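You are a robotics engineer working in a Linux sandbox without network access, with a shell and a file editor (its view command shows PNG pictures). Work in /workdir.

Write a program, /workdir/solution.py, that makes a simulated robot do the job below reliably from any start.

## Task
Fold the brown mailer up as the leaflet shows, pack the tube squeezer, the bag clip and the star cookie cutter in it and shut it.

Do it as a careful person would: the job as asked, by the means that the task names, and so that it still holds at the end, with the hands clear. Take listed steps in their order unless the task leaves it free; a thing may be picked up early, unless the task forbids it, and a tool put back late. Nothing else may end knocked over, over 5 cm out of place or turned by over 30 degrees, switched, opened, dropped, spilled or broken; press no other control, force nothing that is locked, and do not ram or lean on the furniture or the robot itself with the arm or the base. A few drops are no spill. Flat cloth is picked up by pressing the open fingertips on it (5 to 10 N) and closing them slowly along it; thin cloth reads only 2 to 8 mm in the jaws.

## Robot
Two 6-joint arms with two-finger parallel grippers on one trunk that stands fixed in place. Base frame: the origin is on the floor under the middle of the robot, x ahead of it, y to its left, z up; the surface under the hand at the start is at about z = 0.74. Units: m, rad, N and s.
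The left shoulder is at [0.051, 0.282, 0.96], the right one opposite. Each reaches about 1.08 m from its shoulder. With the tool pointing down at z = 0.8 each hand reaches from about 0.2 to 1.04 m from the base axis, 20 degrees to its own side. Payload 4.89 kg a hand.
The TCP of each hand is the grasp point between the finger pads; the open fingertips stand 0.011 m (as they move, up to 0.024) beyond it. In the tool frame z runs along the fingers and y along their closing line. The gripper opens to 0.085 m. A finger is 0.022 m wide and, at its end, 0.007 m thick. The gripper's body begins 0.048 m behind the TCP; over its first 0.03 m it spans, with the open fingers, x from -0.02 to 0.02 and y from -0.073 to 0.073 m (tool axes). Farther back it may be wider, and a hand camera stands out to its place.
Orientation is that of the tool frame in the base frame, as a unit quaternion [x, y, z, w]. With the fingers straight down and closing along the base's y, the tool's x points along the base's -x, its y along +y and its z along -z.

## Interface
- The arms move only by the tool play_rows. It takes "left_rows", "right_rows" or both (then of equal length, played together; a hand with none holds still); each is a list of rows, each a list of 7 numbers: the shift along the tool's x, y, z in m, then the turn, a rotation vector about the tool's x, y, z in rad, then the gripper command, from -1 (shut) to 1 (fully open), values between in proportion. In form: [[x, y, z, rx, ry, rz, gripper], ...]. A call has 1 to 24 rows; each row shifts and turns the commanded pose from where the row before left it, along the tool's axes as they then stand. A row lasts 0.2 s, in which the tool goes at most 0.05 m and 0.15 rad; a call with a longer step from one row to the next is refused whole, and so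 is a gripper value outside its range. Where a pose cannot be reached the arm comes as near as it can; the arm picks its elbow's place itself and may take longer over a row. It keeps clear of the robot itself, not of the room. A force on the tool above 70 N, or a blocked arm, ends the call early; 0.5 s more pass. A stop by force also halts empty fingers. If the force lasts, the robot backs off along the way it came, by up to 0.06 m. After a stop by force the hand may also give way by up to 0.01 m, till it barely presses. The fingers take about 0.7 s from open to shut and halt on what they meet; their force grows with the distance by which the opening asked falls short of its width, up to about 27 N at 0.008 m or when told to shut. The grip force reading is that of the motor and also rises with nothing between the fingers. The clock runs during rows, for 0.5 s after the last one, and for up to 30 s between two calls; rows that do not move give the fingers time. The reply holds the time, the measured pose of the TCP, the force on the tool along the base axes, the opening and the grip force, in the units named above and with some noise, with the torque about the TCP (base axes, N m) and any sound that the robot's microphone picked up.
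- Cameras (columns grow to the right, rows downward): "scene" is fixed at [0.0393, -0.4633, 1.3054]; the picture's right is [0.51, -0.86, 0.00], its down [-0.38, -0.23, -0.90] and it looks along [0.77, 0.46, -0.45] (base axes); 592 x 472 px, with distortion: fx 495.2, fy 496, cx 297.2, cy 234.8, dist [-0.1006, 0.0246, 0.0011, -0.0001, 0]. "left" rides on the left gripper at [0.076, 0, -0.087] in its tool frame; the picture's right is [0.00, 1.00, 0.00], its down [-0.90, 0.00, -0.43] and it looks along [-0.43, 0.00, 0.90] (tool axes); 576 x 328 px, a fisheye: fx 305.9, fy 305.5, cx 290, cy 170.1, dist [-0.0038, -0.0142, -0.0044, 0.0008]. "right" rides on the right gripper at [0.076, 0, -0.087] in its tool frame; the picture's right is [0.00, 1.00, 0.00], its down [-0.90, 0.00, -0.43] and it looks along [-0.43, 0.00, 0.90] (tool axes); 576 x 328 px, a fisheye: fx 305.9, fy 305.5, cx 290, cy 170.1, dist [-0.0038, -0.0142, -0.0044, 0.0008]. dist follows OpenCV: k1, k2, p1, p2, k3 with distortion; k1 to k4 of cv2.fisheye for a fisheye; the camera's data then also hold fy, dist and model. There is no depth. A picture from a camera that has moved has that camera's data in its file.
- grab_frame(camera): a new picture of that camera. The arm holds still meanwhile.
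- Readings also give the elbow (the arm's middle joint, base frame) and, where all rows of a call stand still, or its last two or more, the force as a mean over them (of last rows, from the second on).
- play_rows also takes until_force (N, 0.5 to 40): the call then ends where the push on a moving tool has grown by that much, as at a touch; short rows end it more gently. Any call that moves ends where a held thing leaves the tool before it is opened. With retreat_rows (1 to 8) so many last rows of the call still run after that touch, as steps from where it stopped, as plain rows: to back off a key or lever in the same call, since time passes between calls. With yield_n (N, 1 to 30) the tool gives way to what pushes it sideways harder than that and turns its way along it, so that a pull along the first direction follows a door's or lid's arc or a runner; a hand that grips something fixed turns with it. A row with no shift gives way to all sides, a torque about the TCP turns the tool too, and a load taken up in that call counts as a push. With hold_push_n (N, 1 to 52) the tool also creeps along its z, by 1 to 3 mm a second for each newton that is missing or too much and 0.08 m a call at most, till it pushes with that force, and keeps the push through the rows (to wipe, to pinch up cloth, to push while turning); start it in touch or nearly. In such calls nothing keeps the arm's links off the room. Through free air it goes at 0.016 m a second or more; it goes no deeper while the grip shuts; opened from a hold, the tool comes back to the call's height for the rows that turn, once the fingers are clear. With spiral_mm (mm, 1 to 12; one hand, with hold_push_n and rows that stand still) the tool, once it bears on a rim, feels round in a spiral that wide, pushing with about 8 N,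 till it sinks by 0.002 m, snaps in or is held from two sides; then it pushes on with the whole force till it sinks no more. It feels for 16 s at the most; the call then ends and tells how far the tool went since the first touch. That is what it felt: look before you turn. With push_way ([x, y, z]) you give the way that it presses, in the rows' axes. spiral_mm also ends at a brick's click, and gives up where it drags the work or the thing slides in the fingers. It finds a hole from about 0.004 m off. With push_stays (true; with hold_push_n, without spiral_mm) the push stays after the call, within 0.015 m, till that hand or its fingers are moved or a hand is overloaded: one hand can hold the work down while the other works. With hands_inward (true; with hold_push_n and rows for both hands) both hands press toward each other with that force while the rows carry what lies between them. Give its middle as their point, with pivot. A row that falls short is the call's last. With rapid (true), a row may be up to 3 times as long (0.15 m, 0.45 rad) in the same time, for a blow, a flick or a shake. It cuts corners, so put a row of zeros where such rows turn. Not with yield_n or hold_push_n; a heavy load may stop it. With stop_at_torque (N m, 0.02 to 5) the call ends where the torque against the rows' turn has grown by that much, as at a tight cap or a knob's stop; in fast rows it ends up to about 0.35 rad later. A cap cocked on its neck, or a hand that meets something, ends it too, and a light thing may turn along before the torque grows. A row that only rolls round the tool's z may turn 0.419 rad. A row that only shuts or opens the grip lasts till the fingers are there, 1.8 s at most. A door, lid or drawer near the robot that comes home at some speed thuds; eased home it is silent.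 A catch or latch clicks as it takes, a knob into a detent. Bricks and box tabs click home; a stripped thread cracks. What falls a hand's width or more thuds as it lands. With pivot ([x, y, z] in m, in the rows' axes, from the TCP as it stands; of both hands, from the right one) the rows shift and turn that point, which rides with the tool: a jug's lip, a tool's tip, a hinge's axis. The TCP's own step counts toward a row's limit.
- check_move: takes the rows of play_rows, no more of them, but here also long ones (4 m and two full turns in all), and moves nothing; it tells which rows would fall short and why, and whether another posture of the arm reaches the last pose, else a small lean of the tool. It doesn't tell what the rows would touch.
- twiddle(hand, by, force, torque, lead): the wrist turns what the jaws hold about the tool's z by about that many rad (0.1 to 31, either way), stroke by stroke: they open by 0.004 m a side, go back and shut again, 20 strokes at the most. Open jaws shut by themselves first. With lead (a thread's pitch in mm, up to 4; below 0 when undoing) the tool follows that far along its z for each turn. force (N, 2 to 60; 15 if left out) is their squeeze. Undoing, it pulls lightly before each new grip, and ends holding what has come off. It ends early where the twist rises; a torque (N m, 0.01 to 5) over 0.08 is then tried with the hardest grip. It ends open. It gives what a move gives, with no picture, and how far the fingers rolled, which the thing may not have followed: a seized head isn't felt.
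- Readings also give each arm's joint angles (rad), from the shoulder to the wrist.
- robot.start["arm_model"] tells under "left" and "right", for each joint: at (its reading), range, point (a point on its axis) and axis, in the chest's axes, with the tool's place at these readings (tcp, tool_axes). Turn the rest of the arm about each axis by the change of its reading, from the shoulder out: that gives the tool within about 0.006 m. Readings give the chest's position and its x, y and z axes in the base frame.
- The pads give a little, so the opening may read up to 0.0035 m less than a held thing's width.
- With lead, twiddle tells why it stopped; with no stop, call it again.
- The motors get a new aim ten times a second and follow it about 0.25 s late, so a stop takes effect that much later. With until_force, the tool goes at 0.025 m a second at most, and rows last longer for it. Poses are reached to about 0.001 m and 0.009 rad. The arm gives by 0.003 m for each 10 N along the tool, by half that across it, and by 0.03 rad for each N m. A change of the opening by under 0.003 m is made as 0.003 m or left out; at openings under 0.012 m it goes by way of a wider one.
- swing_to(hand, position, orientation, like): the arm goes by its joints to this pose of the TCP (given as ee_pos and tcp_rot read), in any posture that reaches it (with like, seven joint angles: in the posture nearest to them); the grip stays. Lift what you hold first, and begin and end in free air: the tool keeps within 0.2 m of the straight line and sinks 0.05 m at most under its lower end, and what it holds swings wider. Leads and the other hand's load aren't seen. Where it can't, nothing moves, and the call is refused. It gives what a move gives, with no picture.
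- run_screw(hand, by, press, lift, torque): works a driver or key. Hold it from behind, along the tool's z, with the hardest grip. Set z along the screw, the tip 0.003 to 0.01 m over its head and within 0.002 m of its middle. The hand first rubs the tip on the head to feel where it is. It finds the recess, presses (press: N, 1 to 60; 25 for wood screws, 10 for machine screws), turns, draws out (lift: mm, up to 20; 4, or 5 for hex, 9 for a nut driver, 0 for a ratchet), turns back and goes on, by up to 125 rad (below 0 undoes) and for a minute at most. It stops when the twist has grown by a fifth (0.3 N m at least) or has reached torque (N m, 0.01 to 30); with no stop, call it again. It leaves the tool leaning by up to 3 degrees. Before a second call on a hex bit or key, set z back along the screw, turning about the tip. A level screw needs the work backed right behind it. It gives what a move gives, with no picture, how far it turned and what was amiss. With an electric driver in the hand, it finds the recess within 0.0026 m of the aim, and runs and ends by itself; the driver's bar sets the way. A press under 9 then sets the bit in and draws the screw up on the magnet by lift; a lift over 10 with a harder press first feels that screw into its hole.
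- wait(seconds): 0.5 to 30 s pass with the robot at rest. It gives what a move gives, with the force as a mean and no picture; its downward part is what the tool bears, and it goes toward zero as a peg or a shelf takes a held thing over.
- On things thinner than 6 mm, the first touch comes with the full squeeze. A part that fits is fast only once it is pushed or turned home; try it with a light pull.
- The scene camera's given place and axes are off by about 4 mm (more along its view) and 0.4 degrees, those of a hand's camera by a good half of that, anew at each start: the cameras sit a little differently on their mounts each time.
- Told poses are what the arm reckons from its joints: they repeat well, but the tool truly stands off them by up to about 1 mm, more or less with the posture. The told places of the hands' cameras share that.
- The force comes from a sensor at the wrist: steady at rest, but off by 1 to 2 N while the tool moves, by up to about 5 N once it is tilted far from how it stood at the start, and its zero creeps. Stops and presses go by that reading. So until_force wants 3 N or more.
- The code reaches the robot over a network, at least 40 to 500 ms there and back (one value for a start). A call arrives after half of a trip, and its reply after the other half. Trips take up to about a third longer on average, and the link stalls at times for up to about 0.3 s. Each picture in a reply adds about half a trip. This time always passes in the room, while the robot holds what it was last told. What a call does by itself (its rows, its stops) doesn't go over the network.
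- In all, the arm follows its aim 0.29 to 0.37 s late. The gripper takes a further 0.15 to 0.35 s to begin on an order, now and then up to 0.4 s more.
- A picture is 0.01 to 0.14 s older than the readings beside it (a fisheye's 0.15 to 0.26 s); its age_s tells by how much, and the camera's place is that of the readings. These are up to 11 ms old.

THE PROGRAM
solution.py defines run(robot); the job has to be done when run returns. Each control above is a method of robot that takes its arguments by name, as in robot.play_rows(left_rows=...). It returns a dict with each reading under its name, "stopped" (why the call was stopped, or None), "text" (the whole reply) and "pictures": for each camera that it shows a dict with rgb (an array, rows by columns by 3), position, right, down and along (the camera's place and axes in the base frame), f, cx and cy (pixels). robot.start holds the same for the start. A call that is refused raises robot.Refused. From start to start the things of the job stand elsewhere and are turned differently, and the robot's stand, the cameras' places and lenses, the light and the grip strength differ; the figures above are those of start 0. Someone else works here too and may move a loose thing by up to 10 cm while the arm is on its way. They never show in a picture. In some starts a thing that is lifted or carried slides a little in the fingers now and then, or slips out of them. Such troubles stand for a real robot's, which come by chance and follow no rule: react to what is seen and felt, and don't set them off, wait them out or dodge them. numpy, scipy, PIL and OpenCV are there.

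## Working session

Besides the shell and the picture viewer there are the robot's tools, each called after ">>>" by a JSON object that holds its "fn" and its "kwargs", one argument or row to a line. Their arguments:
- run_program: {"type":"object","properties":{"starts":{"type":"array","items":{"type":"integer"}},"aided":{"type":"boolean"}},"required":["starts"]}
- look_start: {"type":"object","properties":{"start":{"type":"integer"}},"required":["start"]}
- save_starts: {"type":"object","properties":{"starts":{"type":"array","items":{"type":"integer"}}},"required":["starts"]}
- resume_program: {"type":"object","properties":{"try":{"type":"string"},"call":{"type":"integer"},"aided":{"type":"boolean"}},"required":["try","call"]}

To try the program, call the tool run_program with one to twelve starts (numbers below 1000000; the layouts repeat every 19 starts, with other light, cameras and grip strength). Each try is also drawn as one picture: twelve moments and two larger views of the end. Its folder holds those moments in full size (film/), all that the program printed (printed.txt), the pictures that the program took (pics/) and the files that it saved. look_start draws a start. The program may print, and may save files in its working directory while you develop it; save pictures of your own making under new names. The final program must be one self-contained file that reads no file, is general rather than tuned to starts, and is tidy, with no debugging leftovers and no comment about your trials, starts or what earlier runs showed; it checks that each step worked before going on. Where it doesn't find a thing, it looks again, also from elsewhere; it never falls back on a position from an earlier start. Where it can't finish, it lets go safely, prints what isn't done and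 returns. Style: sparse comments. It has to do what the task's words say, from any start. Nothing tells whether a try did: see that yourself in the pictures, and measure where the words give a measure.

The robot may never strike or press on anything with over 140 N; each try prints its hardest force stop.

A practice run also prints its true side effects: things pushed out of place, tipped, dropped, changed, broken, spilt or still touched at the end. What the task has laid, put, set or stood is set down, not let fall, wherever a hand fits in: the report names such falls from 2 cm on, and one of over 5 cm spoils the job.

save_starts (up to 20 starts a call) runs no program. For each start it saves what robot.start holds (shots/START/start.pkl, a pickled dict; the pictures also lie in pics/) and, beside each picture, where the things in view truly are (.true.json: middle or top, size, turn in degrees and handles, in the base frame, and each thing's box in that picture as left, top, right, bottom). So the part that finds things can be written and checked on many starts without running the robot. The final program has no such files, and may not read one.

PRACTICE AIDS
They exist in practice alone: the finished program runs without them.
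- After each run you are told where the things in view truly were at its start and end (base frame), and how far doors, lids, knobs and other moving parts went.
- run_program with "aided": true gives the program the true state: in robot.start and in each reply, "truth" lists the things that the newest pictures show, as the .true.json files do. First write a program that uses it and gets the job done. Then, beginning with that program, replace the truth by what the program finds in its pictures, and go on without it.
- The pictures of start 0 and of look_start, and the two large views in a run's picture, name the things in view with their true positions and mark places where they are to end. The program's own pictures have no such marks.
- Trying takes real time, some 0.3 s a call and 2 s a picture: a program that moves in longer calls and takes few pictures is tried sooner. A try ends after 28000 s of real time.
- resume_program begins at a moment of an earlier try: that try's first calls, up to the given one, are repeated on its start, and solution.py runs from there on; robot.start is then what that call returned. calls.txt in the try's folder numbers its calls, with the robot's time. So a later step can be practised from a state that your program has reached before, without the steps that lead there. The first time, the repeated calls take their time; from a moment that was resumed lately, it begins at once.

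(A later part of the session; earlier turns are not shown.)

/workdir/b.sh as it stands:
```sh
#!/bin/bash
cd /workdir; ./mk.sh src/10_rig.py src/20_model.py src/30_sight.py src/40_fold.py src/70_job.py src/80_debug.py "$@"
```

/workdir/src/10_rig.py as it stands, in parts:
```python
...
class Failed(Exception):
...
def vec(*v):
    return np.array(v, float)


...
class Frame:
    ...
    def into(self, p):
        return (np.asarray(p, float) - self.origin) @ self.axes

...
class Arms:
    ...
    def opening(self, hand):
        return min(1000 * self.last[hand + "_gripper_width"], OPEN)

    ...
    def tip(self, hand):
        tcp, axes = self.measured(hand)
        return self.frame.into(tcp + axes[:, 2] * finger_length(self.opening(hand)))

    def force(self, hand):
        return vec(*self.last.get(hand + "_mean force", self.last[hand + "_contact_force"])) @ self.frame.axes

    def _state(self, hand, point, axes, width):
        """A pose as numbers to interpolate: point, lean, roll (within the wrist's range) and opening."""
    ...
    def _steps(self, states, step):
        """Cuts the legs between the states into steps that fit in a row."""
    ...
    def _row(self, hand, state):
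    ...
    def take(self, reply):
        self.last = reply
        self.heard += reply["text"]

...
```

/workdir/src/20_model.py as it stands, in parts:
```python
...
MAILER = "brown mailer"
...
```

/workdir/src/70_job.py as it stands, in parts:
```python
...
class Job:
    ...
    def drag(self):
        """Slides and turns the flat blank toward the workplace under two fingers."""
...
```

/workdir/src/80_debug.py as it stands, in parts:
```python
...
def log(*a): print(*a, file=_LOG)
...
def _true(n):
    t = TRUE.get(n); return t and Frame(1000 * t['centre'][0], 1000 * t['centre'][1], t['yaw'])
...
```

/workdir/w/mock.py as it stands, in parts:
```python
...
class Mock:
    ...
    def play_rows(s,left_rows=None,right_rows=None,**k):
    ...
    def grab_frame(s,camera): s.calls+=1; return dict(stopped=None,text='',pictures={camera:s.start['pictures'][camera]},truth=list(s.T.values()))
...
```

```bash
cd /workdir; awk '/fold_wing/{n=NR} {a[NR]=$0} END{for(i=n;i<=NR;i++)print a[i]}' runs/035_start4/log.txt | grep -v 'travel:.*watch\|release\|press:\|bear:\|miss 0' | cut -c1-200 | head -130
```

```text
LOOK 328 v036 ok miss[0.01, 0.022, 0.022, 0.011] cpu0.6 at[564.9 120.9]-89.0 err[-0.9  0.9]0.0 lw=99/99 lid=-45/-45 rw=97/99
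LOOK 332 v037 ok miss[0.012, 0.012] cpu0.5 at[565.  121.2]-89.1 err[-1.2  1. ]-0.1 lw=99/99 lid=-45/-45 rw=97/99
334 745s travel:704<grasp r[ -1.9   1.1 108.9] F[0 1 0] w55
SPOT 335 v038 tube squeezer ok at[ 540.8 -329.8]-0 err[-0.2  0.2]-0.2
336 748s grasp:869<put_in r[ 0.3 -0.3 27.7] F[0 0 0] w55
337 750s grasp:870<put_in r[ 0.2 -0.2  3.7] F[-1 -1  0] w55
338 752s grasp:873<put_in r[ 0.3 -0.4  4.3] F[0 0 0] w34
339 754s bring:895<put_in r[ -34.4 -443.    37.6] F[-1  1 -1] w34
340 759s bring:895<put_in r[ 0.8  0.2 76.8] F[-1  0 -1] w34 squeezer@569,113,1
341 760s bring:895<put_in r[ 0.8  0.1 21.6] F[ 0 -1  0] w34
  NOTE 342 ["stopped in row 8 (right hand): the force on the tool changed by as much as was asked; the commanded pose now lies on the row's line, as far along as the tool got"]
342 763s set_down:908<bring r[ 1.1 -0.4  7. ] F[0 0 1] w34
343 765s set_down:909<bring r[ 1.  -0.4  5.9] F[0 0 0] w46
344 767s bring:901<put_in r[ 0.8 -0.6 96.2] F[0 0 0] w46
SPOT 345 v039 tube squeezer ok at[569.7 113.6]1 err[-0.3  0.6]-0.2
346 771s travel:704<make_room l[611.4 420.1 259.9] F[0 0 0] w85
347 774s travel:704<push_aside r[-25.5   4.9  29.7] F[-1  0  0] w0
348 776s push_aside:1150<pack r[-25.3   5.    6.8] F[0 0 1] w0
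349 779s push_aside:1151<pack r[19.6  4.5  7.3] F[ 0 -1  0] w0 squeezer@570,67,0
350 781s push_aside:1152<pack r[ 12.6   5.2 110.4] F[0 0 0] w60
SPOT 351 v040 tube squeezer ok at[569.5  67.8]-1 err[-0.5  0.8]-0.5
LOOK 354 v041 ok miss[0.011, 0.011] cpu0.5 at[565.1 121.2]-89.2 err[-1.2  1.1]-0.2 lw=97/99 lid=-45/-45 rw=97/99
356 792s travel:704<grasp l[  0.1   1.1 111.1] F[0 0 0] w42
SPOT 357 v042 bag clip ok at[538.9 520.2]0 err[1.9 1.2]0.1
358 794s grasp:869<put_in l[ 0.5 -0.5 28.1] F[0 0 0] w42
359 796s grasp:870<put_in l[ 0.6 -0.5  3.6] F[0 0 1] w42
360 798s grasp:873<put_in l[ 0.4 -0.7  3.8] F[0 0 0] w18
361 800s bring:895<put_in l[-23.4 378.7  35.8] F[ 0  0 -1] w18
362 806s bring:895<put_in l[-0.6 -0.9 76.3] F[0 0 0] w18 clip@566,140,1
363 807s bring:895<put_in l[-0.7 -1.1 21.2] F[ 0 -1  0] w18
  NOTE 364 ["stopped in row 8 (left hand): the force on the tool changed by as much as was asked; the commanded pose now lies on the row's line, as far along as the tool got"]
364 810s set_down:908<bring l[-0.3 -0.9  6.6] F[0 0 1] w18
365 812s set_down:909<bring l[-0.4 -1.2  6.8] F[-1  0  0] w32
366 814s bring:901<put_in l[-0.7 -0.9 96.5] F[0 0 0] w32
SPOT 367 v043 bag clip ok at[568.2 141.5]1 err[2.2 1.4]-0.2
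368 818s travel:704<make_room r[ 610.6 -178.9  259.1] F[0 0 0] w83
369 820s travel:704<push_aside l[ 5.5  4.  29.9] F[0 0 0] w0
370 822s push_aside:1150<pack l[6.6 3.7 7.3] F[0 0 0] w0
371 826s push_aside:1151<pack l[-33.2   3.4   7. ] F[0 0 0] w0 clip@565,180,2
372 828s push_aside:1152<pack l[-19.3   2.9 109.9] F[0 0 0] w60
SPOT 373 v044 bag clip ok at[567.6 182.2]2 err[2.7 2.1]-0.2
LOOK 376 v045 ok miss[0.013, 0.012] cpu0.5 at[565.2 121.2]-89.0 err[-1.2  1.2]-0.0 lw=97/99 lid=-45/-45 rw=97/99
378 838s travel:704<grasp l[  1.7   0.2 111.1] F[0 0 0] w70
SPOT 379 v046 star cookie cutter ok at[659.6 518.2]-1 err[0.9 2.2]-0.3
380 841s grasp:869<put_in l[-0.4  0.8 28.2] F[ 0 -1  0] w70
381 843s grasp:870<put_in l[-0.4  0.4  3.9] F[-1 -1  1] w70
382 845s grasp:873<put_in l[-0.6  0.8  3.9] F[ 0  0 -1] w48 cutter@662,516,108
383 846s bring:895<put_in l[ 97.4 389.   38.1] F[0 0 0] w48
  NOTE 384 ['stopped in row 6 (left hand): the held thing left the tool; the commanded pose is now the measured one']
385 852s bring:895<put_in l[-0.  -0.3 76.5] F[0 1 0] w34 cutter@631,470,116
386 854s set_down:909<bring l[-0.1 -0.2 76.9] F[0 0 0] w60
387 856s bring:901<put_in l[  0.1   0.3 166.7] F[0 1 0] w60
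SPOT 388 v047 star cookie cutter ok at[628.1 468.8]8 err[0.2 3.1]0.0
LOOK 391 v048 ok miss[0.012, 0.011] cpu0.5 at[565.3 121.1]-89.1 err[-1.1  1.3]-0.1 lw=97/99 lid=-45/-45 rw=97/99
393 866s travel:704<grasp l[  1.8   1.1 111. ] F[1 0 0] w70
SPOT 394 v049 star cookie cutter ok at[629.  470.3]8 err[1.2 1.6]0.2
395 868s grasp:869<put_in l[-0.3  0.1 28.3] F[0 0 0] w70
396 870s grasp:870<put_in l[0.  0.2 4.4] F[-1  0  0] w70
397 872s grasp:873<put_in l[-0.2  0.3  4. ] F[ 0  0 -1] w48 cutter@631,468,117
398 874s bring:895<put_in l[ 65.3 341.4  38.1] F[0 0 0] w48
399 878s bring:895<put_in l[-0.2 -0.1 76.2] F[0 0 0] w48 cutter@570,125,110
400 880s bring:895<put_in l[-0.2 -0.2 21.5] F[-1  0  1] w48
  NOTE 401 ["stopped in row 8 (left hand): the force on the tool changed by as much as was asked; the commanded pose now lies on the row's line, as far along as the tool got"]
401 882s set_down:908<bring l[-0.1 -0.1  5.3] F[0 0 2] w48
402 884s set_down:909<bring l[-0.2  0.   3.3] F[0 0 1] w60
403 886s bring:901<put_in l[-0.2  0.1 93.8] F[0 0 0] w60
SPOT 404 v050 star cookie cutter ok at[569.1 125.7]2 err[1.3 1.5]0.1
LOOK 407 v051 ok miss[0.011, 0.012] cpu0.2 at[565.2 121.2]-89.1 err[-1.2  1.2]-0.1 lw=97/99 lid=-45/-45 rw=97/99
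LOOK 415 v052 ok miss[0.01, 0.01] cpu0.4 at[565.4 122.1]-89.0 err[-1.1  1.4]0.0 lw=94/99 lid=-44/-45 rw=94/99
417 910s fold_flap:644<shut l[-20.6 153.6 151.8] F[0 0 1] w64
418 912s fold_flap:645<shut l[-20.5 125.1 162.2] F[-2  0  3] w4 back=90 flap=34
419 917s fold_flap:648<shut l[-20.2  96.4 144.6] F[-1 -1 -1] w3 lid=-44 flap=114 mailer@565,121,-89 clip@566,181,2 cutter@572,125,110
421 925s fold_flap:651<shut l[-20.  110.4 159.5] F[-1  0 -1] w3 flap=71
422 927s fold_flap:652<shut l[-20.   89.5 203.2] F[ 0  0 -1] w40 flap=66
LOOK 424 v053 ok miss[0.015, 0.131, 0.013] cpu0.6 at[566.4 122.5]-89.5 err[-1.5  1.4]0.5 flap=65/66 lw=94/99 lid=-42/-45 rw=94/99
426 934s lower_lid:670<shut l[ 13.9 158.7 172.8] F[0 0 0] w60 squeezer@571,68,-1
428 944s lower_lid:671<shut l[16.  -9.3 87.3] F[ 0 -1  9] w62 lid=50 flap=114
429 948s lower_lid:673<shut l[ 16.2 -19.1  65.4] F[0 1 7] w75 lid=86 flap=94
431 952s lower_lid:675<shut l[ 16.  -20.4 121.8] F[0 0 0] w74
LOOK 433 v054 ok miss[0.022, 0.042, 0.268, 0.01] cpu0.3 at[565.6 122.2]-89.7 err[-1.2  0.6]0.3 flap=90/94 lw=94/99 lid=90/86 rw=94/99
440 970s shut:1188<run l[ -0.5 -28.   99.1] F[0 0 0] w0
LOOK 445 v055 ok miss[0.038, 0.037, 0.152, 0.019] cpu0.5 at[565.2 122.8]-89.9 err[-0.8  0.2]0.1 flap=100/88 lw=94/99 lid=85/92 rw=94/99
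LOOK 453 v056 ok miss[0.02, 0.012] cpu0.3 at[565.5 122.5]-90.0 err[-0.5  0.5]0.0 flap=100/88? lw=94/99 lid=85/92 rw=94/99
LOOK 456 v057 ok miss[0.031, 0.037, 0.078, 0.011] cpu0.3 at[565.7 122.8]-89.8 err[-0.8  0.7]0.2 flap=90/88? lw=94/99 lid=90/92 rw=94/99
463 1007s shut:1188<run l[  0.7 -29.9  98.4] F[ 0 -1 -1] w0
LOOK 468 v058 ok miss[0.035, 0.032, 0.149, 0.018] cpu0.5 at[564.6 123.3]-90.1 err[-1.3 -0.4]-0.1 flap=100/88? lw=94/99 lid=84/92 rw=94/99
LOOK 476 v059 ok miss[0.022, 0.012] cpu0.5 at[565.2 123.8]-90.2 err[-1.8  0.2]-0.2 flap=100/88? lw=94/99 lid=84/92 rw=94/99
LOOK 479 v060 ok miss[0.02, 0.064, 0.088, 0.011] cpu0.3 at[564.9 123.7]-90.2 err[-1.7 -0.1]-0.2 flap=90/88? lw=94/99 lid=90/92 rw=94/99
486 1044s shut:1188<run l[ -0.  -28.5  98.8] F[0 0 0] w0
LOOK 491 v061 ok miss[0.034, 0.03, 0.159, 0.018] cpu0.4 at[564.8 125.3]-90.3 err[-3.3 -0.2]-0.3 flap=100/88? lw=94/99 lid=86/92 rw=94/99
LOOK 499 v062 ok miss[0.024, 0.012] cpu0.1 at[565.2 125.3]-90.3 err[-3.3  0.2]-0.3 flap=100/88? lw=94/99 lid=86/92 rw=94/99
LOOK 502 v063 ok miss[0.024, 0.037, 0.253, 0.013] cpu0.3 at[565.  125.2]-90.3 err[-3.2 -0. ]-0.3 flap=90/88? lw=94/99 lid=90/92 rw=94/99
509 1082s shut:1188<run l[  0.2 -28.5  98.4] F[0 0 0] w0
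LOOK 514 v064 ok miss[0.03, 0.028, 0.146, 0.019] cpu0.4 at[564.3 126.5]-90.4 err[-4.5 -0.7]-0.4 flap=100/88? lw=94/99 lid=84/92 rw=94/99
LOOK 523 v065 ok miss[0.032, 0.012] cpu0.4 at[564.8 126.3]-90.6 err[-4.3 -0.2]-0.6 flap=100/88? lw=94/99 lid=84/92 rw=94/99
LOOK 526 v066 ok miss[0.028, 0.048, 0.229, 0.012] cpu0.3 at[564.6 126.6]-90.6 err[-4.6 -0.4]-0.6 flap=90/88? lw=94/99 lid=90/92 rw=94/99
532 1119s shut:1188<run l[ -0.5 -28.3  99.5] F[1 1 0] w0
LOOK 537 v067 ok miss[0.031, 0.031, 0.045, 0.019] cpu0.5 at[563.2 127.5]-90.9 err[-5.5 -1.8]-0.9 flap=100/88? lw=94/99 lid=86/92 rw=94/99
539 1128s let_go:1196<run l[-139.9   45.6  259.7] F[0 0 0] w85
540 1130s let_go:1196<run r[140.4  49.7 259.7] F[-1 -1  0] w85
```

View /workdir/runs/035_start0/film.png

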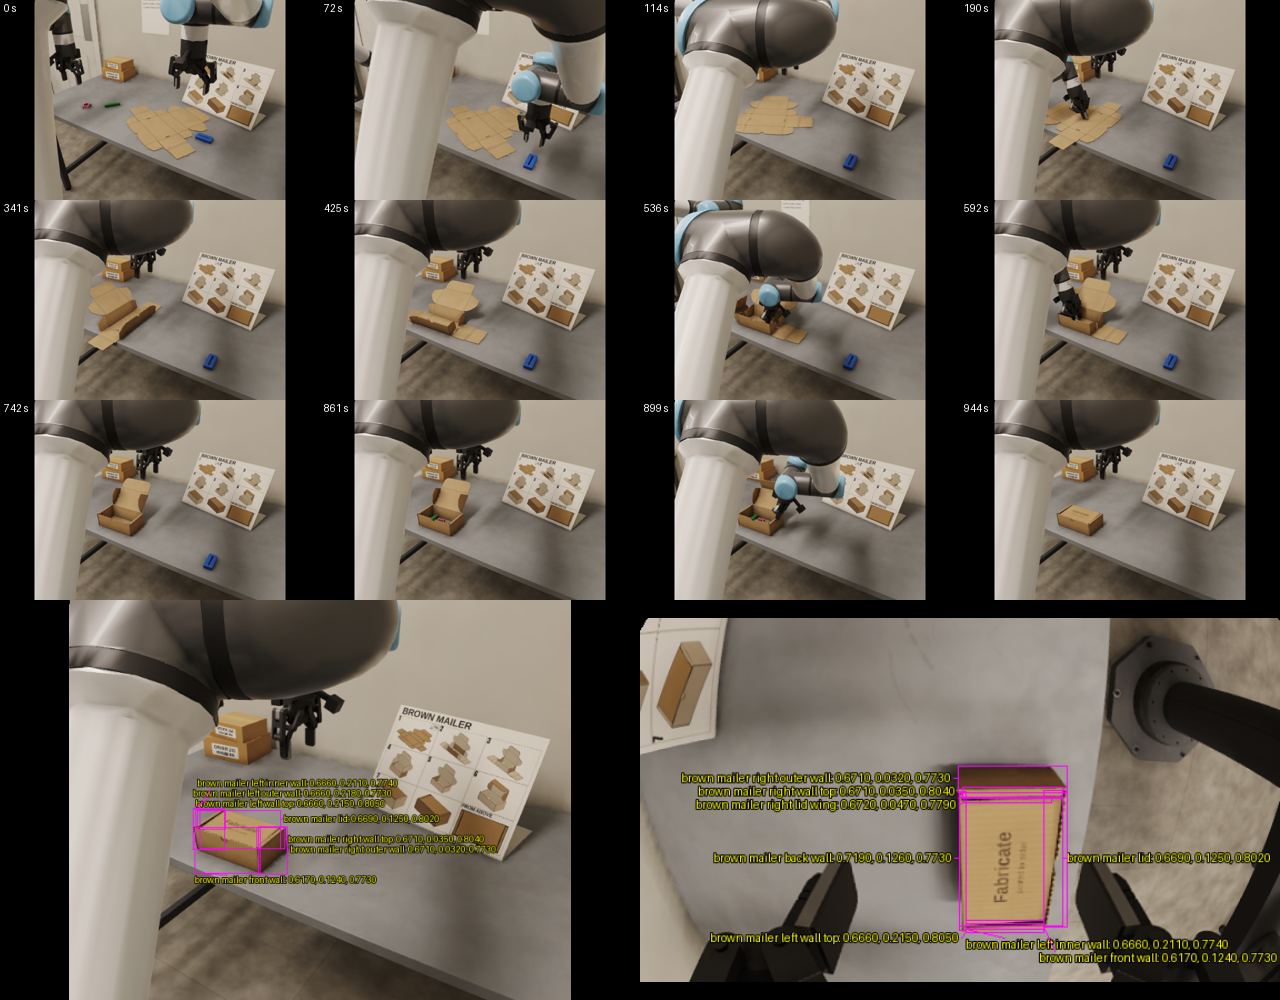

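```bash
cd /workdir && for s in 2 9; do echo == $s; awk '/fold_wing/{n=NR} {a[NR]=$0} END{for(i=n;i<=NR;i++)print a[i]}' runs/035_start$s/log.txt | grep -v 'travel:.*watch\|release\|press:\|bear:\|miss 0' | cut -c1-200 | head -24; done; echo == 3; sed -n '/stroke_ear/,$p' runs/035_start3/log.txt | grep -v 'travel:.*watch\|release\|press:\|bear:\|miss 0' | cut -c1-200 | head -44
```

```text
== 2
LOOK 314 v034 ok miss[0.011, 0.025, 0.025, 0.01] cpu0.5 at[487.1 117.7]-90.4 err[1.3 0.1]-0.4 lw=100/100 lid=-44/-44 rw=97/99
LOOK 318 v035 ok miss[0.011, 0.01] cpu0.4 at[487.4 117.6]-90.3 err[1.4 0.4]-0.3 lw=101/100 lid=-43/-44 rw=97/99
320 678s travel:704<grasp r[  0.7  -1.  111. ] F[1 0 0] w56
SPOT 321 v036 tube squeezer ok at[ 560.8 -270.4]10 err[0.4 1.3]-0.4
322 680s grasp:869<put_in r[ 0.2  0.3 28.1] F[0 0 0] w56
323 682s grasp:870<put_in r[0.5 0.4 4.1] F[0 1 0] w56
324 684s grasp:873<put_in r[0.3 0.5 3.9] F[0 0 0] w34
325 686s bring:895<put_in r[  72.3 -378.8   37.3] F[0 1 0] w34
326 691s bring:895<put_in r[ 0.9  0.3 75.6] F[-1  0  0] w34 squeezer@492,110,-180
327 693s bring:895<put_in r[-0.3  0.5 21.2] F[0 0 0] w34
328 695s set_down:908<bring r[0.  0.7 6.1] F[0 0 3] w34
329 697s set_down:909<bring r[-0.2  0.4  3.1] F[0 0 0] w46
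330 699s bring:901<put_in r[-0.1  0.5 93.3] F[0 0 0] w46
SPOT 331 v037 tube squeezer ok at[491.2 109.2]-0 err[-0.2  0.8]-0.4
332 703s travel:704<make_room l[533.2 417.6 259.6] F[0 0 0] w85
333 705s travel:704<push_aside r[-24.9   4.   30.4] F[-1  0  0] w0
334 707s push_aside:1150<pack r[-24.8   3.7   6.5] F[-1  0  0] w0
335 710s push_aside:1151<pack r[20.4  3.7  6.7] F[0 0 0] w0 squeezer@490,64,178
336 713s push_aside:1152<pack r[ 12.7   3.7 109.9] F[0 0 0] w60
SPOT 337 v038 tube squeezer ok at[489.9  62.6]-2 err[0.  1.4]-0.1
LOOK 340 v039 ok miss[0.013, 0.012] cpu0.5 at[487.3 117.8]-90.3 err[1.2 0.3]-0.3 lw=100/100 lid=-43/-44 rw=97/99
342 722s travel:704<make_room r[ 533.  -237.2  260.4] F[0 0 0] w85
343 726s travel:704<grasp l[ -1.1   0.2 110.1] F[0 0 0] w56
SPOT 344 v040 tube squeezer ok at[490.3  62.2]178 err[-0.4  1.8]0.2
== 9
  NOTE 355 ['stops so far: 3, the hardest at 70 N']
LOOK 357 v045 ok miss[0.01, 0.017, 0.017, 0.009] cpu0.5 at[521.1 119.2]-90.0 err[0.8 1.1]0.0 lw=99/100 lid=-44/-45 rw=96/99
  NOTE 359 ['stops so far: 3, the hardest at 70 N']
LOOK 361 v046 ok miss[0.009, 0.008] cpu0.4 at[521.3 119.3]-90.0 err[0.7 1.3]0.0 lw=98/100 lid=-44/-45 rw=96/99
  NOTE 363 ['stops so far: 3, the hardest at 70 N']
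363 756s travel:704<grasp r[ -0.7   1.  109.6] F[1 1 0] w56
SPOT 364 v047 tube squeezer ok at[ 616.5 -274.8]8 err[ 0.4 -0.9]-0.1
  NOTE 365 ['stops so far: 3, the hardest at 70 N']
365 758s grasp:869<put_in r[-0.7 -0.1 27.8] F[1 0 0] w56
  NOTE 366 ['stops so far: 3, the hardest at 70 N']
366 760s grasp:870<put_in r[-0.4 -0.1  3.7] F[1 0 0] w56
  NOTE 367 ['stops so far: 3, the hardest at 70 N']
367 762s grasp:873<put_in r[-0.2 -0.1  3.9] F[1 0 1] w34
  NOTE 368 ['stops so far: 3, the hardest at 70 N']
368 764s bring:895<put_in r[  90.9 -386.4   36.4] F[ 1  0 -1] w34
  NOTE 369 ['stops so far: 3, the hardest at 70 N']
369 769s bring:895<put_in r[-1.3  0.1 74.9] F[1 0 0] w34 squeezer@524,111,0
  NOTE 370 ['stops so far: 3, the hardest at 70 N']
370 770s bring:895<put_in r[-1.5 -0.1 20.2] F[1 0 0] w34
  NOTE 371 ['stops so far: 3, the hardest at 70 N', "stopped in row 8 (right hand): the force on the tool changed by as much as was asked; the commanded pose now lies on the row's line, as far along a
371 772s set_down:908<bring r[-1.   0.   7.3] F[1 0 1] w34
  NOTE 372 ['stops so far: 3, the hardest at 70 N']
372 774s set_down:909<bring r[-1.2  0.1  6.1] F[1 0 1] w46
  NOTE 373 ['stops so far: 3, the hardest at 70 N']
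== 3
198 489s stroke_ear:563<fold_side l[-91.5 -43.8  70.2] F[-1  0  0] w0
199 492s stroke_ear:564<fold_side l[-91.  -24.1  58.8] F[ 0 -2  4] w0 front=93 lfe=92
200 494s stroke_ear:565<fold_side l[-90.4 -24.3  93.5] F[0 0 0] w0 front=86 lfe=90
201 496s stroke_ear:563<fold_side l[-91.   43.9  69.5] F[0 1 0] w0
202 499s stroke_ear:564<fold_side l[-90.8  24.7  58.9] F[-1  2  3] w0 back=93
203 500s stroke_ear:565<fold_side l[-90.6  23.8  92.7] F[0 0 0] w0 back=81
204 502s fold_side:1090<fold l[-230.8   23.8   93.1] F[0 0 0] w0
205 504s prise:452<raise_side l[-241.9    0.3    5.1] F[-1  1  0] w60
206 506s prise:456<raise_side l[-242.    -0.1   -0.2] F[0 1 1] w60
207 508s prise:456<raise_side l[-242.     0.2   -0.2] F[ 0 -1  2] w60
208 509s prise:456<raise_side l[-241.9    0.6   -0.5] F[0 0 3] w60
209 512s prise:463<raise_side l[-235.5    0.7   -0.2] F[-2  0  4] w60
210 513s prise:463<raise_side l[-234.     0.8   -0.1] F[-2  0  4] w60
211 515s prise:463<raise_side l[-233.     0.3   -0.4] F[-5  0  3] w60
212 516s prise:463<raise_side l[-232.8    0.2   -0.4] F[-9  0  3] w60
213 518s prise:463<raise_side l[-232.7    0.2   -0.4] F[-10   0   3] w60
214 520s prise:463<raise_side l[-232.6    0.3   -0.3] F[-12   0   3] w60
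215 525s prise:468<raise_side l[-210.5    0.7   47.2] F[-7  0  6] w60 lt=12 li=39
217 531s prise:470<raise_side l[-238.8    0.4    5.3] F[0 1 0] w60 lt=1 li=20
218 533s scoop:481<raise_side l[-228.1    0.1    5. ] F[-3 -1  2] w60
220 541s scoop:483<raise_side l[-103.3    0.2  101.3] F[-1 -1  1] w60 lo=62 lt=12 li=49
221 545s raise_side:579<fold_side l[-56.6  -0.4  64.7] F[-1  1  3] w60 lbe=88 lo=85 li=101
223 552s raise_side:581<fold_side l[-139.2   -0.4   94.4] F[ 0 -1  0] w60 lbe=86 lo=40 lt=2 li=64
224 554s raise_side:582<fold_side l[-188.9    0.3  113.9] F[1 0 0] w60 li=58
LOOK 226 v026 ok miss[0.022, 0.022, 0.032, 0.024] cpu0.9 at[612.3 121.7]-91.5 err[-2.7 -0.8]-0.5 back=81/81 front=86/86 li=67/58? lo=37/41 lt=60/1? lid=-41/-42
228 564s roll_side:601<fold_side l[-135.4   19.8   60.4] F[1 1 0] w51
229 570s roll_side:603<fold_side l[-99.8  19.5  46.9] F[-24   7  44] w51 lo=62 lt=-92 li=166 mailer@612,117,-92
230 572s roll_side:606<fold_side l[-99.7  19.5  46.9] F[-23   6  43] w51
  NOTE 231 ['stopped in row 6 (left hand): the held thing left the tool; the commanded pose is now the measured one']
232 575s roll_side:607<fold_side l[-95.4  20.2  27.7] F[-17   3  33] w50 hold[ 3 -1  5] back=76 lbe=64 lo=33 lt=-66 mailer@605,91,-95
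233 577s roll_side:609<fold_side l[-95.3  20.2  27. ] F[-17   4  40] w50 lfe=88
234 579s roll_side:609<fold_side l[-95.3  20.5  26.4] F[-17   3  46] w50 lbe=62 lt=-64 mailer@604,90,-95
235 581s roll_side:609<fold_side l[-95.2  20.8  26.1] F[-18   3  50] w50 lo=31
236 582s roll_side:609<fold_side l[-95.9  22.2  24.2] F[-20   6  54] w49 front=89 back=73 lfe=84 lbe=56 lo=29 lt=-62 mailer@603,88,-97
237 584s roll_side:609<fold_side l[-95.7  23.1  22.9] F[-21   9  59] w48 lbe=54
  NOTE 238 ['stopped in row 8 (left hand): the held thing left the tool; the commanded pose is now the measured one']
239 589s roll_side:610<fold_side l[-90.2  20.2  20.2] F[1 2 0] w30 front=86 back=66 lfe=79 lbe=68 lo=12 lt=-44 li=125 mailer@600,60,-96
240 591s roll_side:611<fold_side l[-90.5  20.2 109.9] F[1 1 0] w30 lo=25 li=98
LOOK 242 v027 ok miss[0.009, 0.01, 0.011] cpu0.8 at[602.6  61.8]-94.7 err[-1.1  2.5]1.3 back=65/66 front=85/86 li=82/98 lo=15/25 lt=76/-44 lid=-38/-42
LOOK 248 v028 ok miss[0.078, 0.051] cpu1.1 at[600.2  62.9]-96.7 err[-1.9  0. ]-0.7 back=66/66? front=85/86? li=112/98 lo=25/25 lt=18/-44 lid=-43/-42
250 613s travel:704<make_room l[647.8 362.6 260.3] F[0 0 1] w85
252 620s carry:529<slide r[ -0.2 -56.2  34. ] F[ 1 -1  0] w40
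253 623s carry:530<slide r[  0.4 -52.8  32.2] F[ 0 -1  1] w3 front=90 lfe=81
254 626s carry:534<slide r[-52.5 -43.8  32. ] F[0 0 0] w3 mailer@615,118,-90
```

```bash
cd /workdir && for s in 1 9; do echo == $s; grep -v "NOTE [0-9]* \['stops so far[^']*'\]$" runs/035_start$s/log.txt | grep -B4 -A5 'above 70\|force on the tool exceeded\|70 N' | cut -c1-250 | head -50; done; grep -h NOTE runs/035_start*/log.txt | sed 's/^ *NOTE [0-9]* //; s/.stops so far[^'"'"']*.,\? \?//; s/[0-9][0-9.]*/N/g' | cut -c1-150 | sort | uniq -c | sort -rn
```

```text
== 1
31 56s travel:704<watch l[591.9  74.7 258.5] F[0 0 0] w85 r[ 592.4 -205.4  260.3] F[0 0 0] w85
LOOK 33 v009 ok miss[0.023, 0.02] cpu0.1 at[ 617.2 -102.1]35.3 err[-3.   0.7]0.3
35 62s travel:704<drag l[516.3 119.8  12.5] F[0 0 0] w0 r[ 629.5 -195.1   12. ] F[1 0 0] w0
36 64s drag:960<lay_across l[515.  120.3   2.8] F[-3  1 13] w0 r[ 629.  -196.     2.6] F[-2 -1 11] w0
  NOTE 37 ['stops so far: 1, the hardest at 70 N', 'stopped in row 21 (left hand): the force on the tool passed its limit at 70 N (the readings are from after the stop); the commanded pose is now the measured one']
37 68s drag:961<lay_across l[499.7 336.4  -0.2] F[1 0 1] w0 r[588.6  13.7   3. ] F[0 0 1] w0 mailer@594,59,33
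38 71s drag:962<lay_across l[614.7 337.6  39.3] F[0 0 0] w0 r[509.7  19.3  40.2] F[0 0 0] w0
39 76s travel:704<watch l[560.6 286.5 259.3] F[0 0 0] w85 r[560.3   5.6 259.5] F[0 0 0] w85
LOOK 41 v010 ok miss[0.168, 0.019] cpu0.2 at[592.1  57.4]33.1 err[-2.5 -0.3]0.1
43 79s travel:704<watch l[566.8 235.9 259.7] F[0 0 0] w85 r[566.9 -44.1 260.3] F[0 0 0] w85
--
214 469s raise_side:582<fold_side l[-192.5    0.2  114.6] F[ 1 -1  3] w60
215 472s travel:704<watch l[566.5 261.9 259.3] F[0 0 1] w85
LOOK 216 v026 ok miss[0.01, 0.024, 0.064, 0.011] cpu0.9 at[521.7 121. ]-89.2 err[1.  0.7]-0.2 back=81/81 front=87/86 li=79/58? lo=51/49 lt=-20/2? lid=-42/-42
219 481s roll_side:601<fold_side l[-161.3   20.2   78.5] F[2 1 4] w51
  NOTE 220 ['stops so far: 1, the hardest at 70 N', 'stopped in row 22 (left hand): the held thing left the tool; the commanded pose is now the measured one']
221 488s roll_side:603<fold_side l[-90.2  20.2  25.9] F[-1  0  4] w11 hold[2 0 3] lbe=90 lo=90 lt=58 li=120
222 490s roll_side:606<fold_side l[-90.6  20.4  25.8] F[0 1 4] w10 lt=59
223 492s roll_side:607<fold_side l[-90.3  20.1  16.4] F[-2  2 11] w10
224 494s roll_side:609<fold_side l[-90.6  20.1  15.4] F[ 0  1 18] w10 lt=68 li=112
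225 495s roll_side:609<fold_side l[-90.6  20.   14.8] F[ 0  1 24] w10 lt=71 li=109
226 497s roll_side:609<fold_side l[-90.4  19.7  14. ] F[-2 -1 30] w10 lt=77 li=103
  NOTE 227 ['heard: click', 'stops so far: 1, the hardest at 70 N']
227 498s roll_side:609<fold_side l[-90.2  19.5  12.9] F[-2  0 36] w10 front=88 lt=83 li=97
228 501s roll_side:610<fold_side l[-89.6  19.8  20.6] F[1 1 1] w30 back=88
229 503s roll_side:611<fold_side l[-89.4  19.4 110.3] F[1 1 1] w30
230 508s travel:704<watch l[568.9 261.3 260.4] F[-1  0  0] w85
LOOK 231 v027 ok miss[0.006, 0.007, 0.006] cpu0.7 at[522.2 120.2]-89.6 err[1.8 0.2]0.4 back=88/88 front=89/88 li=96/96 lo=89/90? lt=82/84? lid=-43/-42
--
265 576s travel:704<watch r[569.6 -20.7 260.3] F[-1 -1 -1] w85
LOOK 266 v030 ok miss[0.008, 0.056, 0.063, 0.009] cpu0.7 at[523.7 120. ]-89.8 err[2.  1.7]0.2 lid=-42/-42 ri=57/36 ro=52/50 rt=2/25?
269 584s roll_side:601<fold_side r[159.8  19.1  80. ] F[ 1  3 -2] w53
270 589s roll_side:603<fold_side r[87.7 20.5 28.5] F[-7  3  4] w10 rbe=90 ro=90 rt=70 ri=109
  NOTE 271 ['stops so far: 1, the hardest at 70 N', 'stopped in row 2 (right hand): the held thing left the tool; the commanded pose is now the measured one']
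272 592s roll_side:606<fold_side r[88.5 20.  26.7] F[-2  2  2] w9 hold[1 0 5] ri=111
273 594s roll_side:607<fold_side r[89.3 20.  15.9] F[1 0 9] w10 rt=75 ri=105 mailer@523,121,-90
  NOTE 274 ['heard: click', 'stops so far: 1, the hardest at 70 N']
274 596s roll_side:609<fold_side r[89.6 19.9 15.2] F[ 1 -1 10] w10 rt=80 ri=100
275 598s roll_side:609<fold_side r[89.2 20.  14.2] F[ 1 -1 15] w10 rt=86 ri=95
276 599s roll_side:609<fold_side r[89.4 19.9 13.5] F[ 2 -1 20] w10 rt=90 ri=90
277 600s roll_side:609<fold_side r[89.3 19.8 12.9] F[ 3 -1 27] w10 rt=95 ri=86
278 602s roll_side:609<fold_side r[89.4 19.6 12.5] F[ 4 -1 32] w10
--
324 696s grasp:873<put_in r[ 0.2 -0.4  3.6] F[ 0  0 -1] w34
325 698s bring:895<put_in r[ -31.1 -500.2   36.8] F[ 0  0 -1] w34
327 704s bring:895<put_in r[-0.1  0.5 76. ] F[ 0 -1  0] w34 squeezer@525,111,0
328 706s bring:895<put_in r[ 0.2  0.1 20.5] F[0 0 0] w34
  NOTE 329 ['stops so far: 1, the hardest at 70 N', "stopped in row 8 (right hand): the force on the tool changed by as much as was asked; the commanded pose now lies on the row's line, as far along as the tool got"]
329 708s set_down:908<bring r[0.4 0.3 6.6] F[0 0 0] w34
330 710s set_down:909<bring r[0.3 0.2 5.1] F[0 0 0] w46
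== 9
31 55s travel:704<watch l[674.3 219.3 260.5] F[0 1 0] w85 r[674.5 -60.5 260.3] F[1 0 0] w85
LOOK 33 v009 ok miss[0.032, 0.033] cpu0.1 at[703.  119.1]142.9 err[-1.5 -1.3]-0.1
35 61s travel:704<drag l[551.5 233.4  12. ] F[0 1 0] w0 r[741.7 -10.9  11.8] F[1 0 0] w0
36 63s drag:960<lay_across l[551.5 233.3   2.5] F[-2 -1 14] w0 r[741.6 -10.8   3.6] F[-1 -1 11] w0
  NOTE 37 ['stops so far: 1, the hardest at 70 N', 'stopped in row 14 (left hand): the force on the tool passed its limit at 70 N (the readings are from after the stop); the commanded pose is now the measured one']
37 66s drag:961<lay_across l[449.3 306.8   2.9] F[-1  1  3] w0 r[620.7  49.5   4. ] F[ 0 -1  2] w0 mailer@610,166,138
38 70s drag:962<lay_across l[645.4 321.5  39.7] F[0 1 0] w0 r[504.1  45.8  39.4] F[1 0 0] w0
39 76s travel:704<watch l[559.6 285.3 259.5] F[0 1 0] w85 r[559.7   6.3 259.3] F[1 0 0] w85
LOOK 41 v010 BAD miss[0.347, 0.263] cpu0.4 at[605.  136.4]77.9 err[-16.1  25.4]-60.1
LOOK 42 v011 ok any miss[0.032, 0.033] cpu0.5 at[612.2 165.6]138.0 err[-1.9 -1.2]-0.0
43 79s travel:704<watch l[581.9 271.7 259.9] F[0 1 0] w85 r[582.   -9.3 260.1] F[1 0 0] w85
LOOK 45 v012 ok miss[0.03, 0.033] cpu0.1 at[611.8 165.6]138.0 err[-1.6 -0.9]-0.0
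47 84s travel:704<drag l[469.9 293.5  12.5] F[1 1 0] w0 r[640.2  32.4  12.1] F[ 1  0 -1] w0
48 86s drag:960<lay_across l[470.1 293.4   2.6] F[-4  3 14] w0 r[640.1  32.4   3.3] F[-1 -2 12] w0
  NOTE 49 ['stops so far: 2, the hardest at 70 N', 'stopped in row 6 (left hand): the force on the tool passed its limit at 70 N (the readings are from after the stop); the commanded pose is now the measured one']
49 88s drag:961<lay_across l[458.5 313.1   2.7] F[0 0 1] w0 r[616.3  45.    3.9] F[1 0 0] w0 mailer@595,175,135
50 92s drag:962<lay_across l[660.1 314.   40.2] F[0 0 0] w0 r[495.5  49.6  39.4] F[1 0 0] w0
51 97s travel:704<watch l[559.9 286.3 260.1] F[1 0 0] w85 r[560.2   5.3 259.2] F[1 0 0] w85
LOOK 53 v013 BAD miss[0.321, 0.254] cpu0.3 at[604.  132.5]73.0 err[-37.1  24.4]-62.0
LOOK 54 v014 ok any miss[0.028, 0.031] cpu0.5 at[596.7 174.8]134.8 err[-2.1 -0.4]-0.2
55 100s travel:704<watch l[563.8 282.  260.4] F[0 1 0] w85 r[564.1   3.1 260.5] F[ 1  0 -1] w85
LOOK 57 v015 ok miss[0.03, 0.033] cpu0.1 at[596.8 175.1]134.8 err[-1.9 -0.6]-0.2
59 106s travel:704<drag l[463.1 309.3  11.8] F[1 1 0] w0 r[730.5  39.1  11.1] F[1 0 0] w0
60 108s drag:960<lay_across l[463.  309.4   2.3] F[-3  0 17] w0 r[730.3  40.    3.7] F[-3 -3 12] w0
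  NOTE 61 ['stops so far: 3, the hardest at 70 N', 'stopped in row 8 (left hand): the force on the tool passed its limit at 70 N (the readings are from after the stop); the commanded pose is now the measured one']
61 110s drag:961<lay_across l[505.4 332.7   3. ] F[0 1 2] w0 r[694.2   5.7   4.2] F[1 0 0] w0 mailer@597,169,123
62 114s drag:962<lay_across l[668.3 308.6  39.8] F[0 0 0] w0 r[537.9 -47.4  39.8] F[1 0 0] w0
63 119s travel:704<watch l[559.8 286.3 259.5] F[1 1 0] w85 r[559.8   7.2 259.4] F[ 1  0 -1] w85
LOOK 65 v016 BAD miss[0.419, 0.416] cpu0.1 at[603.2 130.1]69.8 err[-36.  16.]-53.2
LOOK 66 v017 ok any miss[0.031, 0.033] cpu0.5 at[599.4 168.7]122.9 err[-1.6 -1.8]-0.1
--
269 569s roll_side:609<fold_side l[-89.9  20.2  17.7] F[ 1 -1 17] w9 li=118
270 570s roll_side:609<fold_side l[-89.8  20.2  16.6] F[ 1 -2 21] w9 lt=68 li=112
271 572s roll_side:609<fold_side l[-89.9  20.1  15.9] F[ 1 -2 28] w9 lt=70 li=110
272 573s roll_side:609<fold_side l[-89.9  20.   15.3] F[ 1 -2 35] w9 lt=75 li=105
  NOTE 273 ['heard: click', 'stops so far: 3, the hardest at 70 N']
273 575s roll_side:609<fold_side l[-89.8  20.   14.2] F[ 0 -2 40] w10 lt=80 li=100
274 577s roll_side:610<fold_side l[-89.5  19.6  20.2] F[ 1  0 -1] w30 front=88 back=88 lt=83 li=97
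275 579s roll_side:611<fold_side l[-90.   19.2 110.4] F[ 1 -1 -1] w30
276 584s travel:704<watch l[568.4 261.6 259.3] F[ 0  1 -1] w85
LOOK 277 v038 ok miss[0.005, 0.008, 0.006] cpu0.8 at[522.8 120.4]-89.6 err[1.6 1.8]0.4 back=89/88 front=88/88 li=97/97 lo=87/90 lt=90/83? lid=-45/-42
--
309 647s raise_side:582<fold_side r[189.6  -0.3 113.3] F[1 1 1] w60
310 650s travel:704<watch r[567.3 -20.3 260.9] F[0 0 0] w85
LOOK 311 v041 ok miss[0.009, 0.042, 0.037, 0.01] cpu0.7 at[522.2 119.8]-90.4 err[1.2 2.2]-0.4 lid=-42/-42 ri=67/36 ro=53/50 rt=-7/26?
314 658s roll_side:601<fold_side r[156.9  20.1  80. ] F[0 2 1] w54 mailer@521,121,-90
  NOTE 315 ['stops so far: 3, the hardest at 70 N', 'stopped in row 22 (right hand): the held thing left the tool; the commanded pose is now the measured one']
316 664s roll_side:603<fold_side r[89.1 20.2 25.6] F[-2  1  0] w9 hold[0 1 4] rbe=90 ro=90 rt=62 ri=118
317 666s roll_side:606<fold_side r[89.1 20.3 25.6] F[-1  2  1] w9
318 668s roll_side:607<fold_side r[88.9 20.6 22.3] F[ 3  0 20] w9
    511 []
     21 ["stopped in row N (left hand): the force on the tool changed by as much as was asked; the commanded pose now lies on the row's line, as far along as 
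      6 ['heard: click']
      4 ['stopped in row N (left hand): the held thing left the tool; the commanded pose is now the measured one']
      4 ['stopped in row N (left hand): the force on the tool passed its limit at N N (the readings are from after the stop); the commanded pose is now the me
      4 ['heard: click', ]
      4 ["stopped in row N (right hand): the force on the tool changed by as much as was asked; the commanded pose now lies on the row's line, as far along as
      3 ['stopped in row N (right hand): the held thing left the tool; the commanded pose is now the measured one']
```

```bash
cd /workdir && ls runs/035_start9 | grep -v pkl; sed -n '47,51p' runs/035_start9/calls.txt | cut -c1-600; sed -n '/^61 /,/^110 /p' runs/035_start9/log.txt | grep 'drag:\|LOOK\|NOTE.*limit' | cut -c1-170; ls runs/035_start9/film; ls runs/035_start9/pics | sed -n '10,30p'
```

```text
calls.txt
film
film.png
log.txt
pics
printed.txt
solution.py
states.txt
47 84.5 s play_rows
48 86.4 s play_rows
49 88.2 s play_rows
50 92.1 s play_rows
51 97.4 s play_rows
61 110s drag:961<lay_across l[505.4 332.7   3. ] F[0 1 2] w0 r[694.2   5.7   4.2] F[1 0 0] w0 mailer@597,169,123
62 114s drag:962<lay_across l[668.3 308.6  39.8] F[0 0 0] w0 r[537.9 -47.4  39.8] F[1 0 0] w0
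LOOK 65 v016 BAD miss[0.419, 0.416] cpu0.1 at[603.2 130.1]69.8 err[-36.  16.]-53.2
LOOK 66 v017 ok any miss[0.031, 0.033] cpu0.5 at[599.4 168.7]122.9 err[-1.6 -1.8]-0.1
LOOK 69 v018 ok miss[0.03, 0.033] cpu0.1 at[599.5 168.6]122.9 err[-1.7 -1.9]-0.1
72 130s drag:960<lay_across l[496.2 328.    2.5] F[-3  1 15] w0 r[702.7   9.6   3.7] F[-2 -2 14] w0
73 135s drag:961<lay_across l[700.5 284.4   2.5] F[-4  5 15] w0 r[500.6 -39.5   3.2] F[ 6  0 14] w0 mailer@613,127,69
74 136s drag:962<lay_across l[700.6 282.9  39.6] F[0 0 0] w0 r[498.1 -40.2  39.4] F[1 0 0] w0
LOOK 77 v019 ok miss[0.026, 0.028] cpu0.1 at[614.6 126.3]68.6 err[-0.1 -1.8]-0.4
LOOK 81 v020 ok miss[0.027, 0.029] cpu0.1 at[614.5 126.5]68.6 err[ 0.1 -1.6]-0.4
84 152s drag:960<lay_across l[493.1 287.9   2.5] F[-3  2 16] w0 r[648.9  -4.8   3.5] F[-5 -4 15] w0
85 157s drag:961<lay_across l[657.4 279.2   2.5] F[-6  3 17] w0 r[461.1  14.3   3. ] F[ 6 -3 16] w0 mailer@572,102,10
86 158s drag:962<lay_across l[657.5 278.9  40. ] F[1 1 0] w0 r[457.6  13.9  38.6] F[ 1  0 -1] w0
LOOK 89 v021 ok miss[0.029, 0.029] cpu0.1 at[574.3 101.7]9.3 err[ 2.2 -0.6]0.3
LOOK 93 v022 ok miss[0.028, 0.028] cpu0.1 at[574.1 101.4]9.3 err[ 2. -1.]0.3
96 173s drag:960<lay_across l[578.8 345.5   2.3] F[-2  0 13] w0 r[543.8  11.5   3.4] F[-2 -2 13] w0
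97 176s drag:961<lay_across l[606.7 340.1   2.6] F[-6  2 15] w0 r[516.2  17.3   3.2] F[ 5 -2 13] w0 mailer@565,101,2
98 177s drag:962<lay_across l[607.4 338.9  39.5] F[ 0  0 -1] w0 r[513.2  17.5  39.8] F[ 1  0 -1] w0
LOOK 101 v023 ok miss[0.032, 0.033] cpu0.1 at[567.  100.8]1.8 err[ 3.  -0.3]-0.2
LOOK 105 v024 ok miss[0.031, 0.031] cpu0.1 at[566.9 100.8]1.8 err[ 2.9 -0.3]-0.2
00_0s.png
01_47s.png
02_101s.png
03_145s.png
04_210s.png
05_378s.png
06_431s.png
07_542s.png
08_592s.png
09_683s.png
10_795s.png
11_848s.png
003_right.png
006_left.json
006_left.png
007_right.json
007_right.png
010_left.json
010_left.png
023_left.json
023_left.png
025_left.json
025_left.png
038_left.json
038_left.png
041_left.json
041_left.png
042_right.json
042_right.png
043_scene.json
043_scene.png
052_left.json
052_left.png
```

```bash
cd /workdir && cat > w/res.py <<'E'
import sys
run,call=sys.argv[1],int(sys.argv[2]); body=sys.stdin.read()
st=[l for l in open(f'/workdir/runs/{run}/states.txt') if int(l.split()[0])<=call][-1].split(' ',1)[1].strip()
open('/workdir/w/x.py','w').write(f"\n\ndef _go(j):\n    a = j.arms\n"+''.join('    '+l+'\n' for l in body.splitlines())+f"RESUME=({call},{st},_go)\n")
E
python3 w/res.py 035_start9 45 <<'E'
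m0 = a.move
def mv(paths, **k):
    if k.get('step') != 14: return m0(paths, **k)
    st = a._steps({h: [a._state(h, *p) for p in paths[h]] for h in paths}, 14)
    for i in range(12):
        rows = {h + '_rows': [a._row(h, st[h][i])] for h in st}
        r = a.robot.play_rows(**rows); a.take(r)
        log(i, a.tip('left'), a.force('left'), vec(*r['left_torque']) * 10, a.opening('left'), np.round(r['left_joint angles'], 2).tolist(), a.force('right'), np.round(rows['left_rows'][0], 4).tolist(), _true(MAILER).into(a.tip('left')))
        if r['stopped']: a.robot.grab_frame(camera='left'); break
    raise Failed('x')
a.move = mv
j.let_go = lambda: 0
j.drag()
E
./b.sh w/x.py
```

```text
built
```

>>> {"fn": "resume_program", "kwargs": {
  "try": "035_start9",
  "call": 45,
  "aided": true
}}

```text
start 9: the program ran to its end; ended at 92 s after 10 calls; force stops 2, the hardest at 70 N; side effects: post mailer left back ear is still touched; post mailer right inner is still touched; picture: runs/036_start9/film.png
truly, at the start (base frame, m): brown mailer middle [0.701, 0.119, 0.741], turned 143.0 degrees; tube squeezer middle [0.616, -0.274, 0.748], turned 8.0 degrees; brown mailer inside top [0.699, 0.116, 0.743], turned 143.0 degrees; bag clip middle [0.861, 0.299, 0.748], turned -26.0 degrees; star cookie cutter middle [0.541, 0.358, 0.748], turned -160.0 degrees; brown mailer tuck flap middle [0.554, -0.073, 0.741], turned to -0.0 degrees (shut 90.0, open 0.0); brown mailer lid middle [0.601, -0.012, 0.741], turned to -0.0 degrees (shut 90.0, open 0.0); brown mailer left lid wing middle [0.685, -0.075, 0.741], turned to 0.0 degrees (shut 90.0, open 0.0); brown mailer right lid wing middle [0.518, 0.052, 0.741], turned to 0.0 degrees (shut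 90.0, open 0.0); brown mailer back wall middle [0.651, 0.053, 0.741], turned to -0.0 degrees (shut 90.0, open 0.0); brown mailer right inner wall middle [0.547, 0.237, 0.741], turned to -0.0 degrees (shut 90.0, open 0.0); brown mailer left back ear middle [0.741, -0.014, 0.741], turned to 0.0 degrees (shut 90.0, open 0.0); brown mailer right wall top middle [0.574, 0.216, 0.741], turned to -0.0 degrees (shut 90.0, open 0.0); brown mailer right front ear middle [0.661, 0.252, 0.741], turned to -0.0 degrees (shut 90.0, open 0.0); brown mailer right outer wall middle [0.601, 0.195, 0.741], turned to -0.0 degrees (shut 90.0, open 0.0); brown mailer right back ear middle [0.562, 0.123, 0.741], turned to 0.0 degrees (shut 90.0, open 0.0)
truly, at the end (base frame, m): brown mailer middle [0.596, 0.173, 0.742], turned 131.0 degrees; tube squeezer middle [0.616, -0.274, 0.748], turned 8.0 degrees; brown mailer inside top [0.593, 0.17, 0.743], turned 131.0 degrees; bag clip middle [0.488, 0.521, 0.748], turned 0.0 degrees; star cookie cutter middle [0.607, 0.526, 0.748], turned -146.0 degrees; brown mailer left back ear middle [0.608, 0.034, 0.741], turned to 0.0 degrees (shut 90.0, open 0.0); brown mailer right inner wall middle [0.47, 0.32, 0.741], turned to 0.5 degrees (shut 90.0, open 0.0); brown mailer right wall top middle [0.492, 0.294, 0.742], turned to -0.5 degrees (shut 90.0, open 0.0); brown mailer right outer wall middle [0.515, 0.268, 0.742], turned to 0.0 degrees (shut 90.0, open 0.0); brown mailer left outer wall middle [0.678, 0.078, 0.742], turned to 0.1 degrees (shut 90.0, open 0.0); brown mailer left lid wing middle [0.54, -0.014, 0.742], turned to 0.2 degrees (shut 90.0, open 0.0); brown mailer left wall top middle [0.7, 0.051, 0.742], turned to -0.0 degrees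 (shut 90.0, open 0.0); brown mailer back wall middle [0.533, 0.119, 0.742], turned to -0.0 degrees (shut 90.0, open 0.0); brown mailer right front ear middle [0.585, 0.311, 0.742], turned to 0.0 degrees (shut 90.0, open 0.0); brown mailer left inner wall middle [0.722, 0.026, 0.742], turned to -0.0 degrees (shut 90.0, open 0.0); brown mailer right back ear middle [0.461, 0.205, 0.742], turned to 0.0 degrees (shut 90.0, open 0.0)
truly, parts that move: brown mailer tuck flap turns from 90 (shut) to 0 (open) degrees: -0 at the start, -0 to -0 on the way, 0 at the end; brown mailer lid turns from 90 (shut) to 0 (open) degrees: -0 at the start, -0 to -0 on the way, 0 at the end; brown mailer left lid wing turns from 90 (shut) to 0 (open) degrees: 0 at the start, 0 to 0.2 on the way, 0.2 at the end; brown mailer right lid wing turns from 90 (shut) to 0 (open) degrees: 0 at the start, 0 to 0 on the way, 0 at the end; brown mailer back wall turns from 90 (shut) to 0 (open) degrees: -0 at the start, -0 to -0 on the way, -0 at the end; brown mailer right inner wall turns from 90 (shut) to 0 (open) degrees: -0 at the start, -0 to 0.5 on the way, 0.5 at the end; brown mailer left back ear turns from 90 (shut) to 0 (open) degrees: 0 at the start, 0 to 0.3 on the way, 0 at the end; brown mailer right wall top turns from 90 (shut) to 0 (open) degrees: -0 at the start, -0.5 to -0 on the way, -0.5 at the end
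Failed x
end 55 92.0
```

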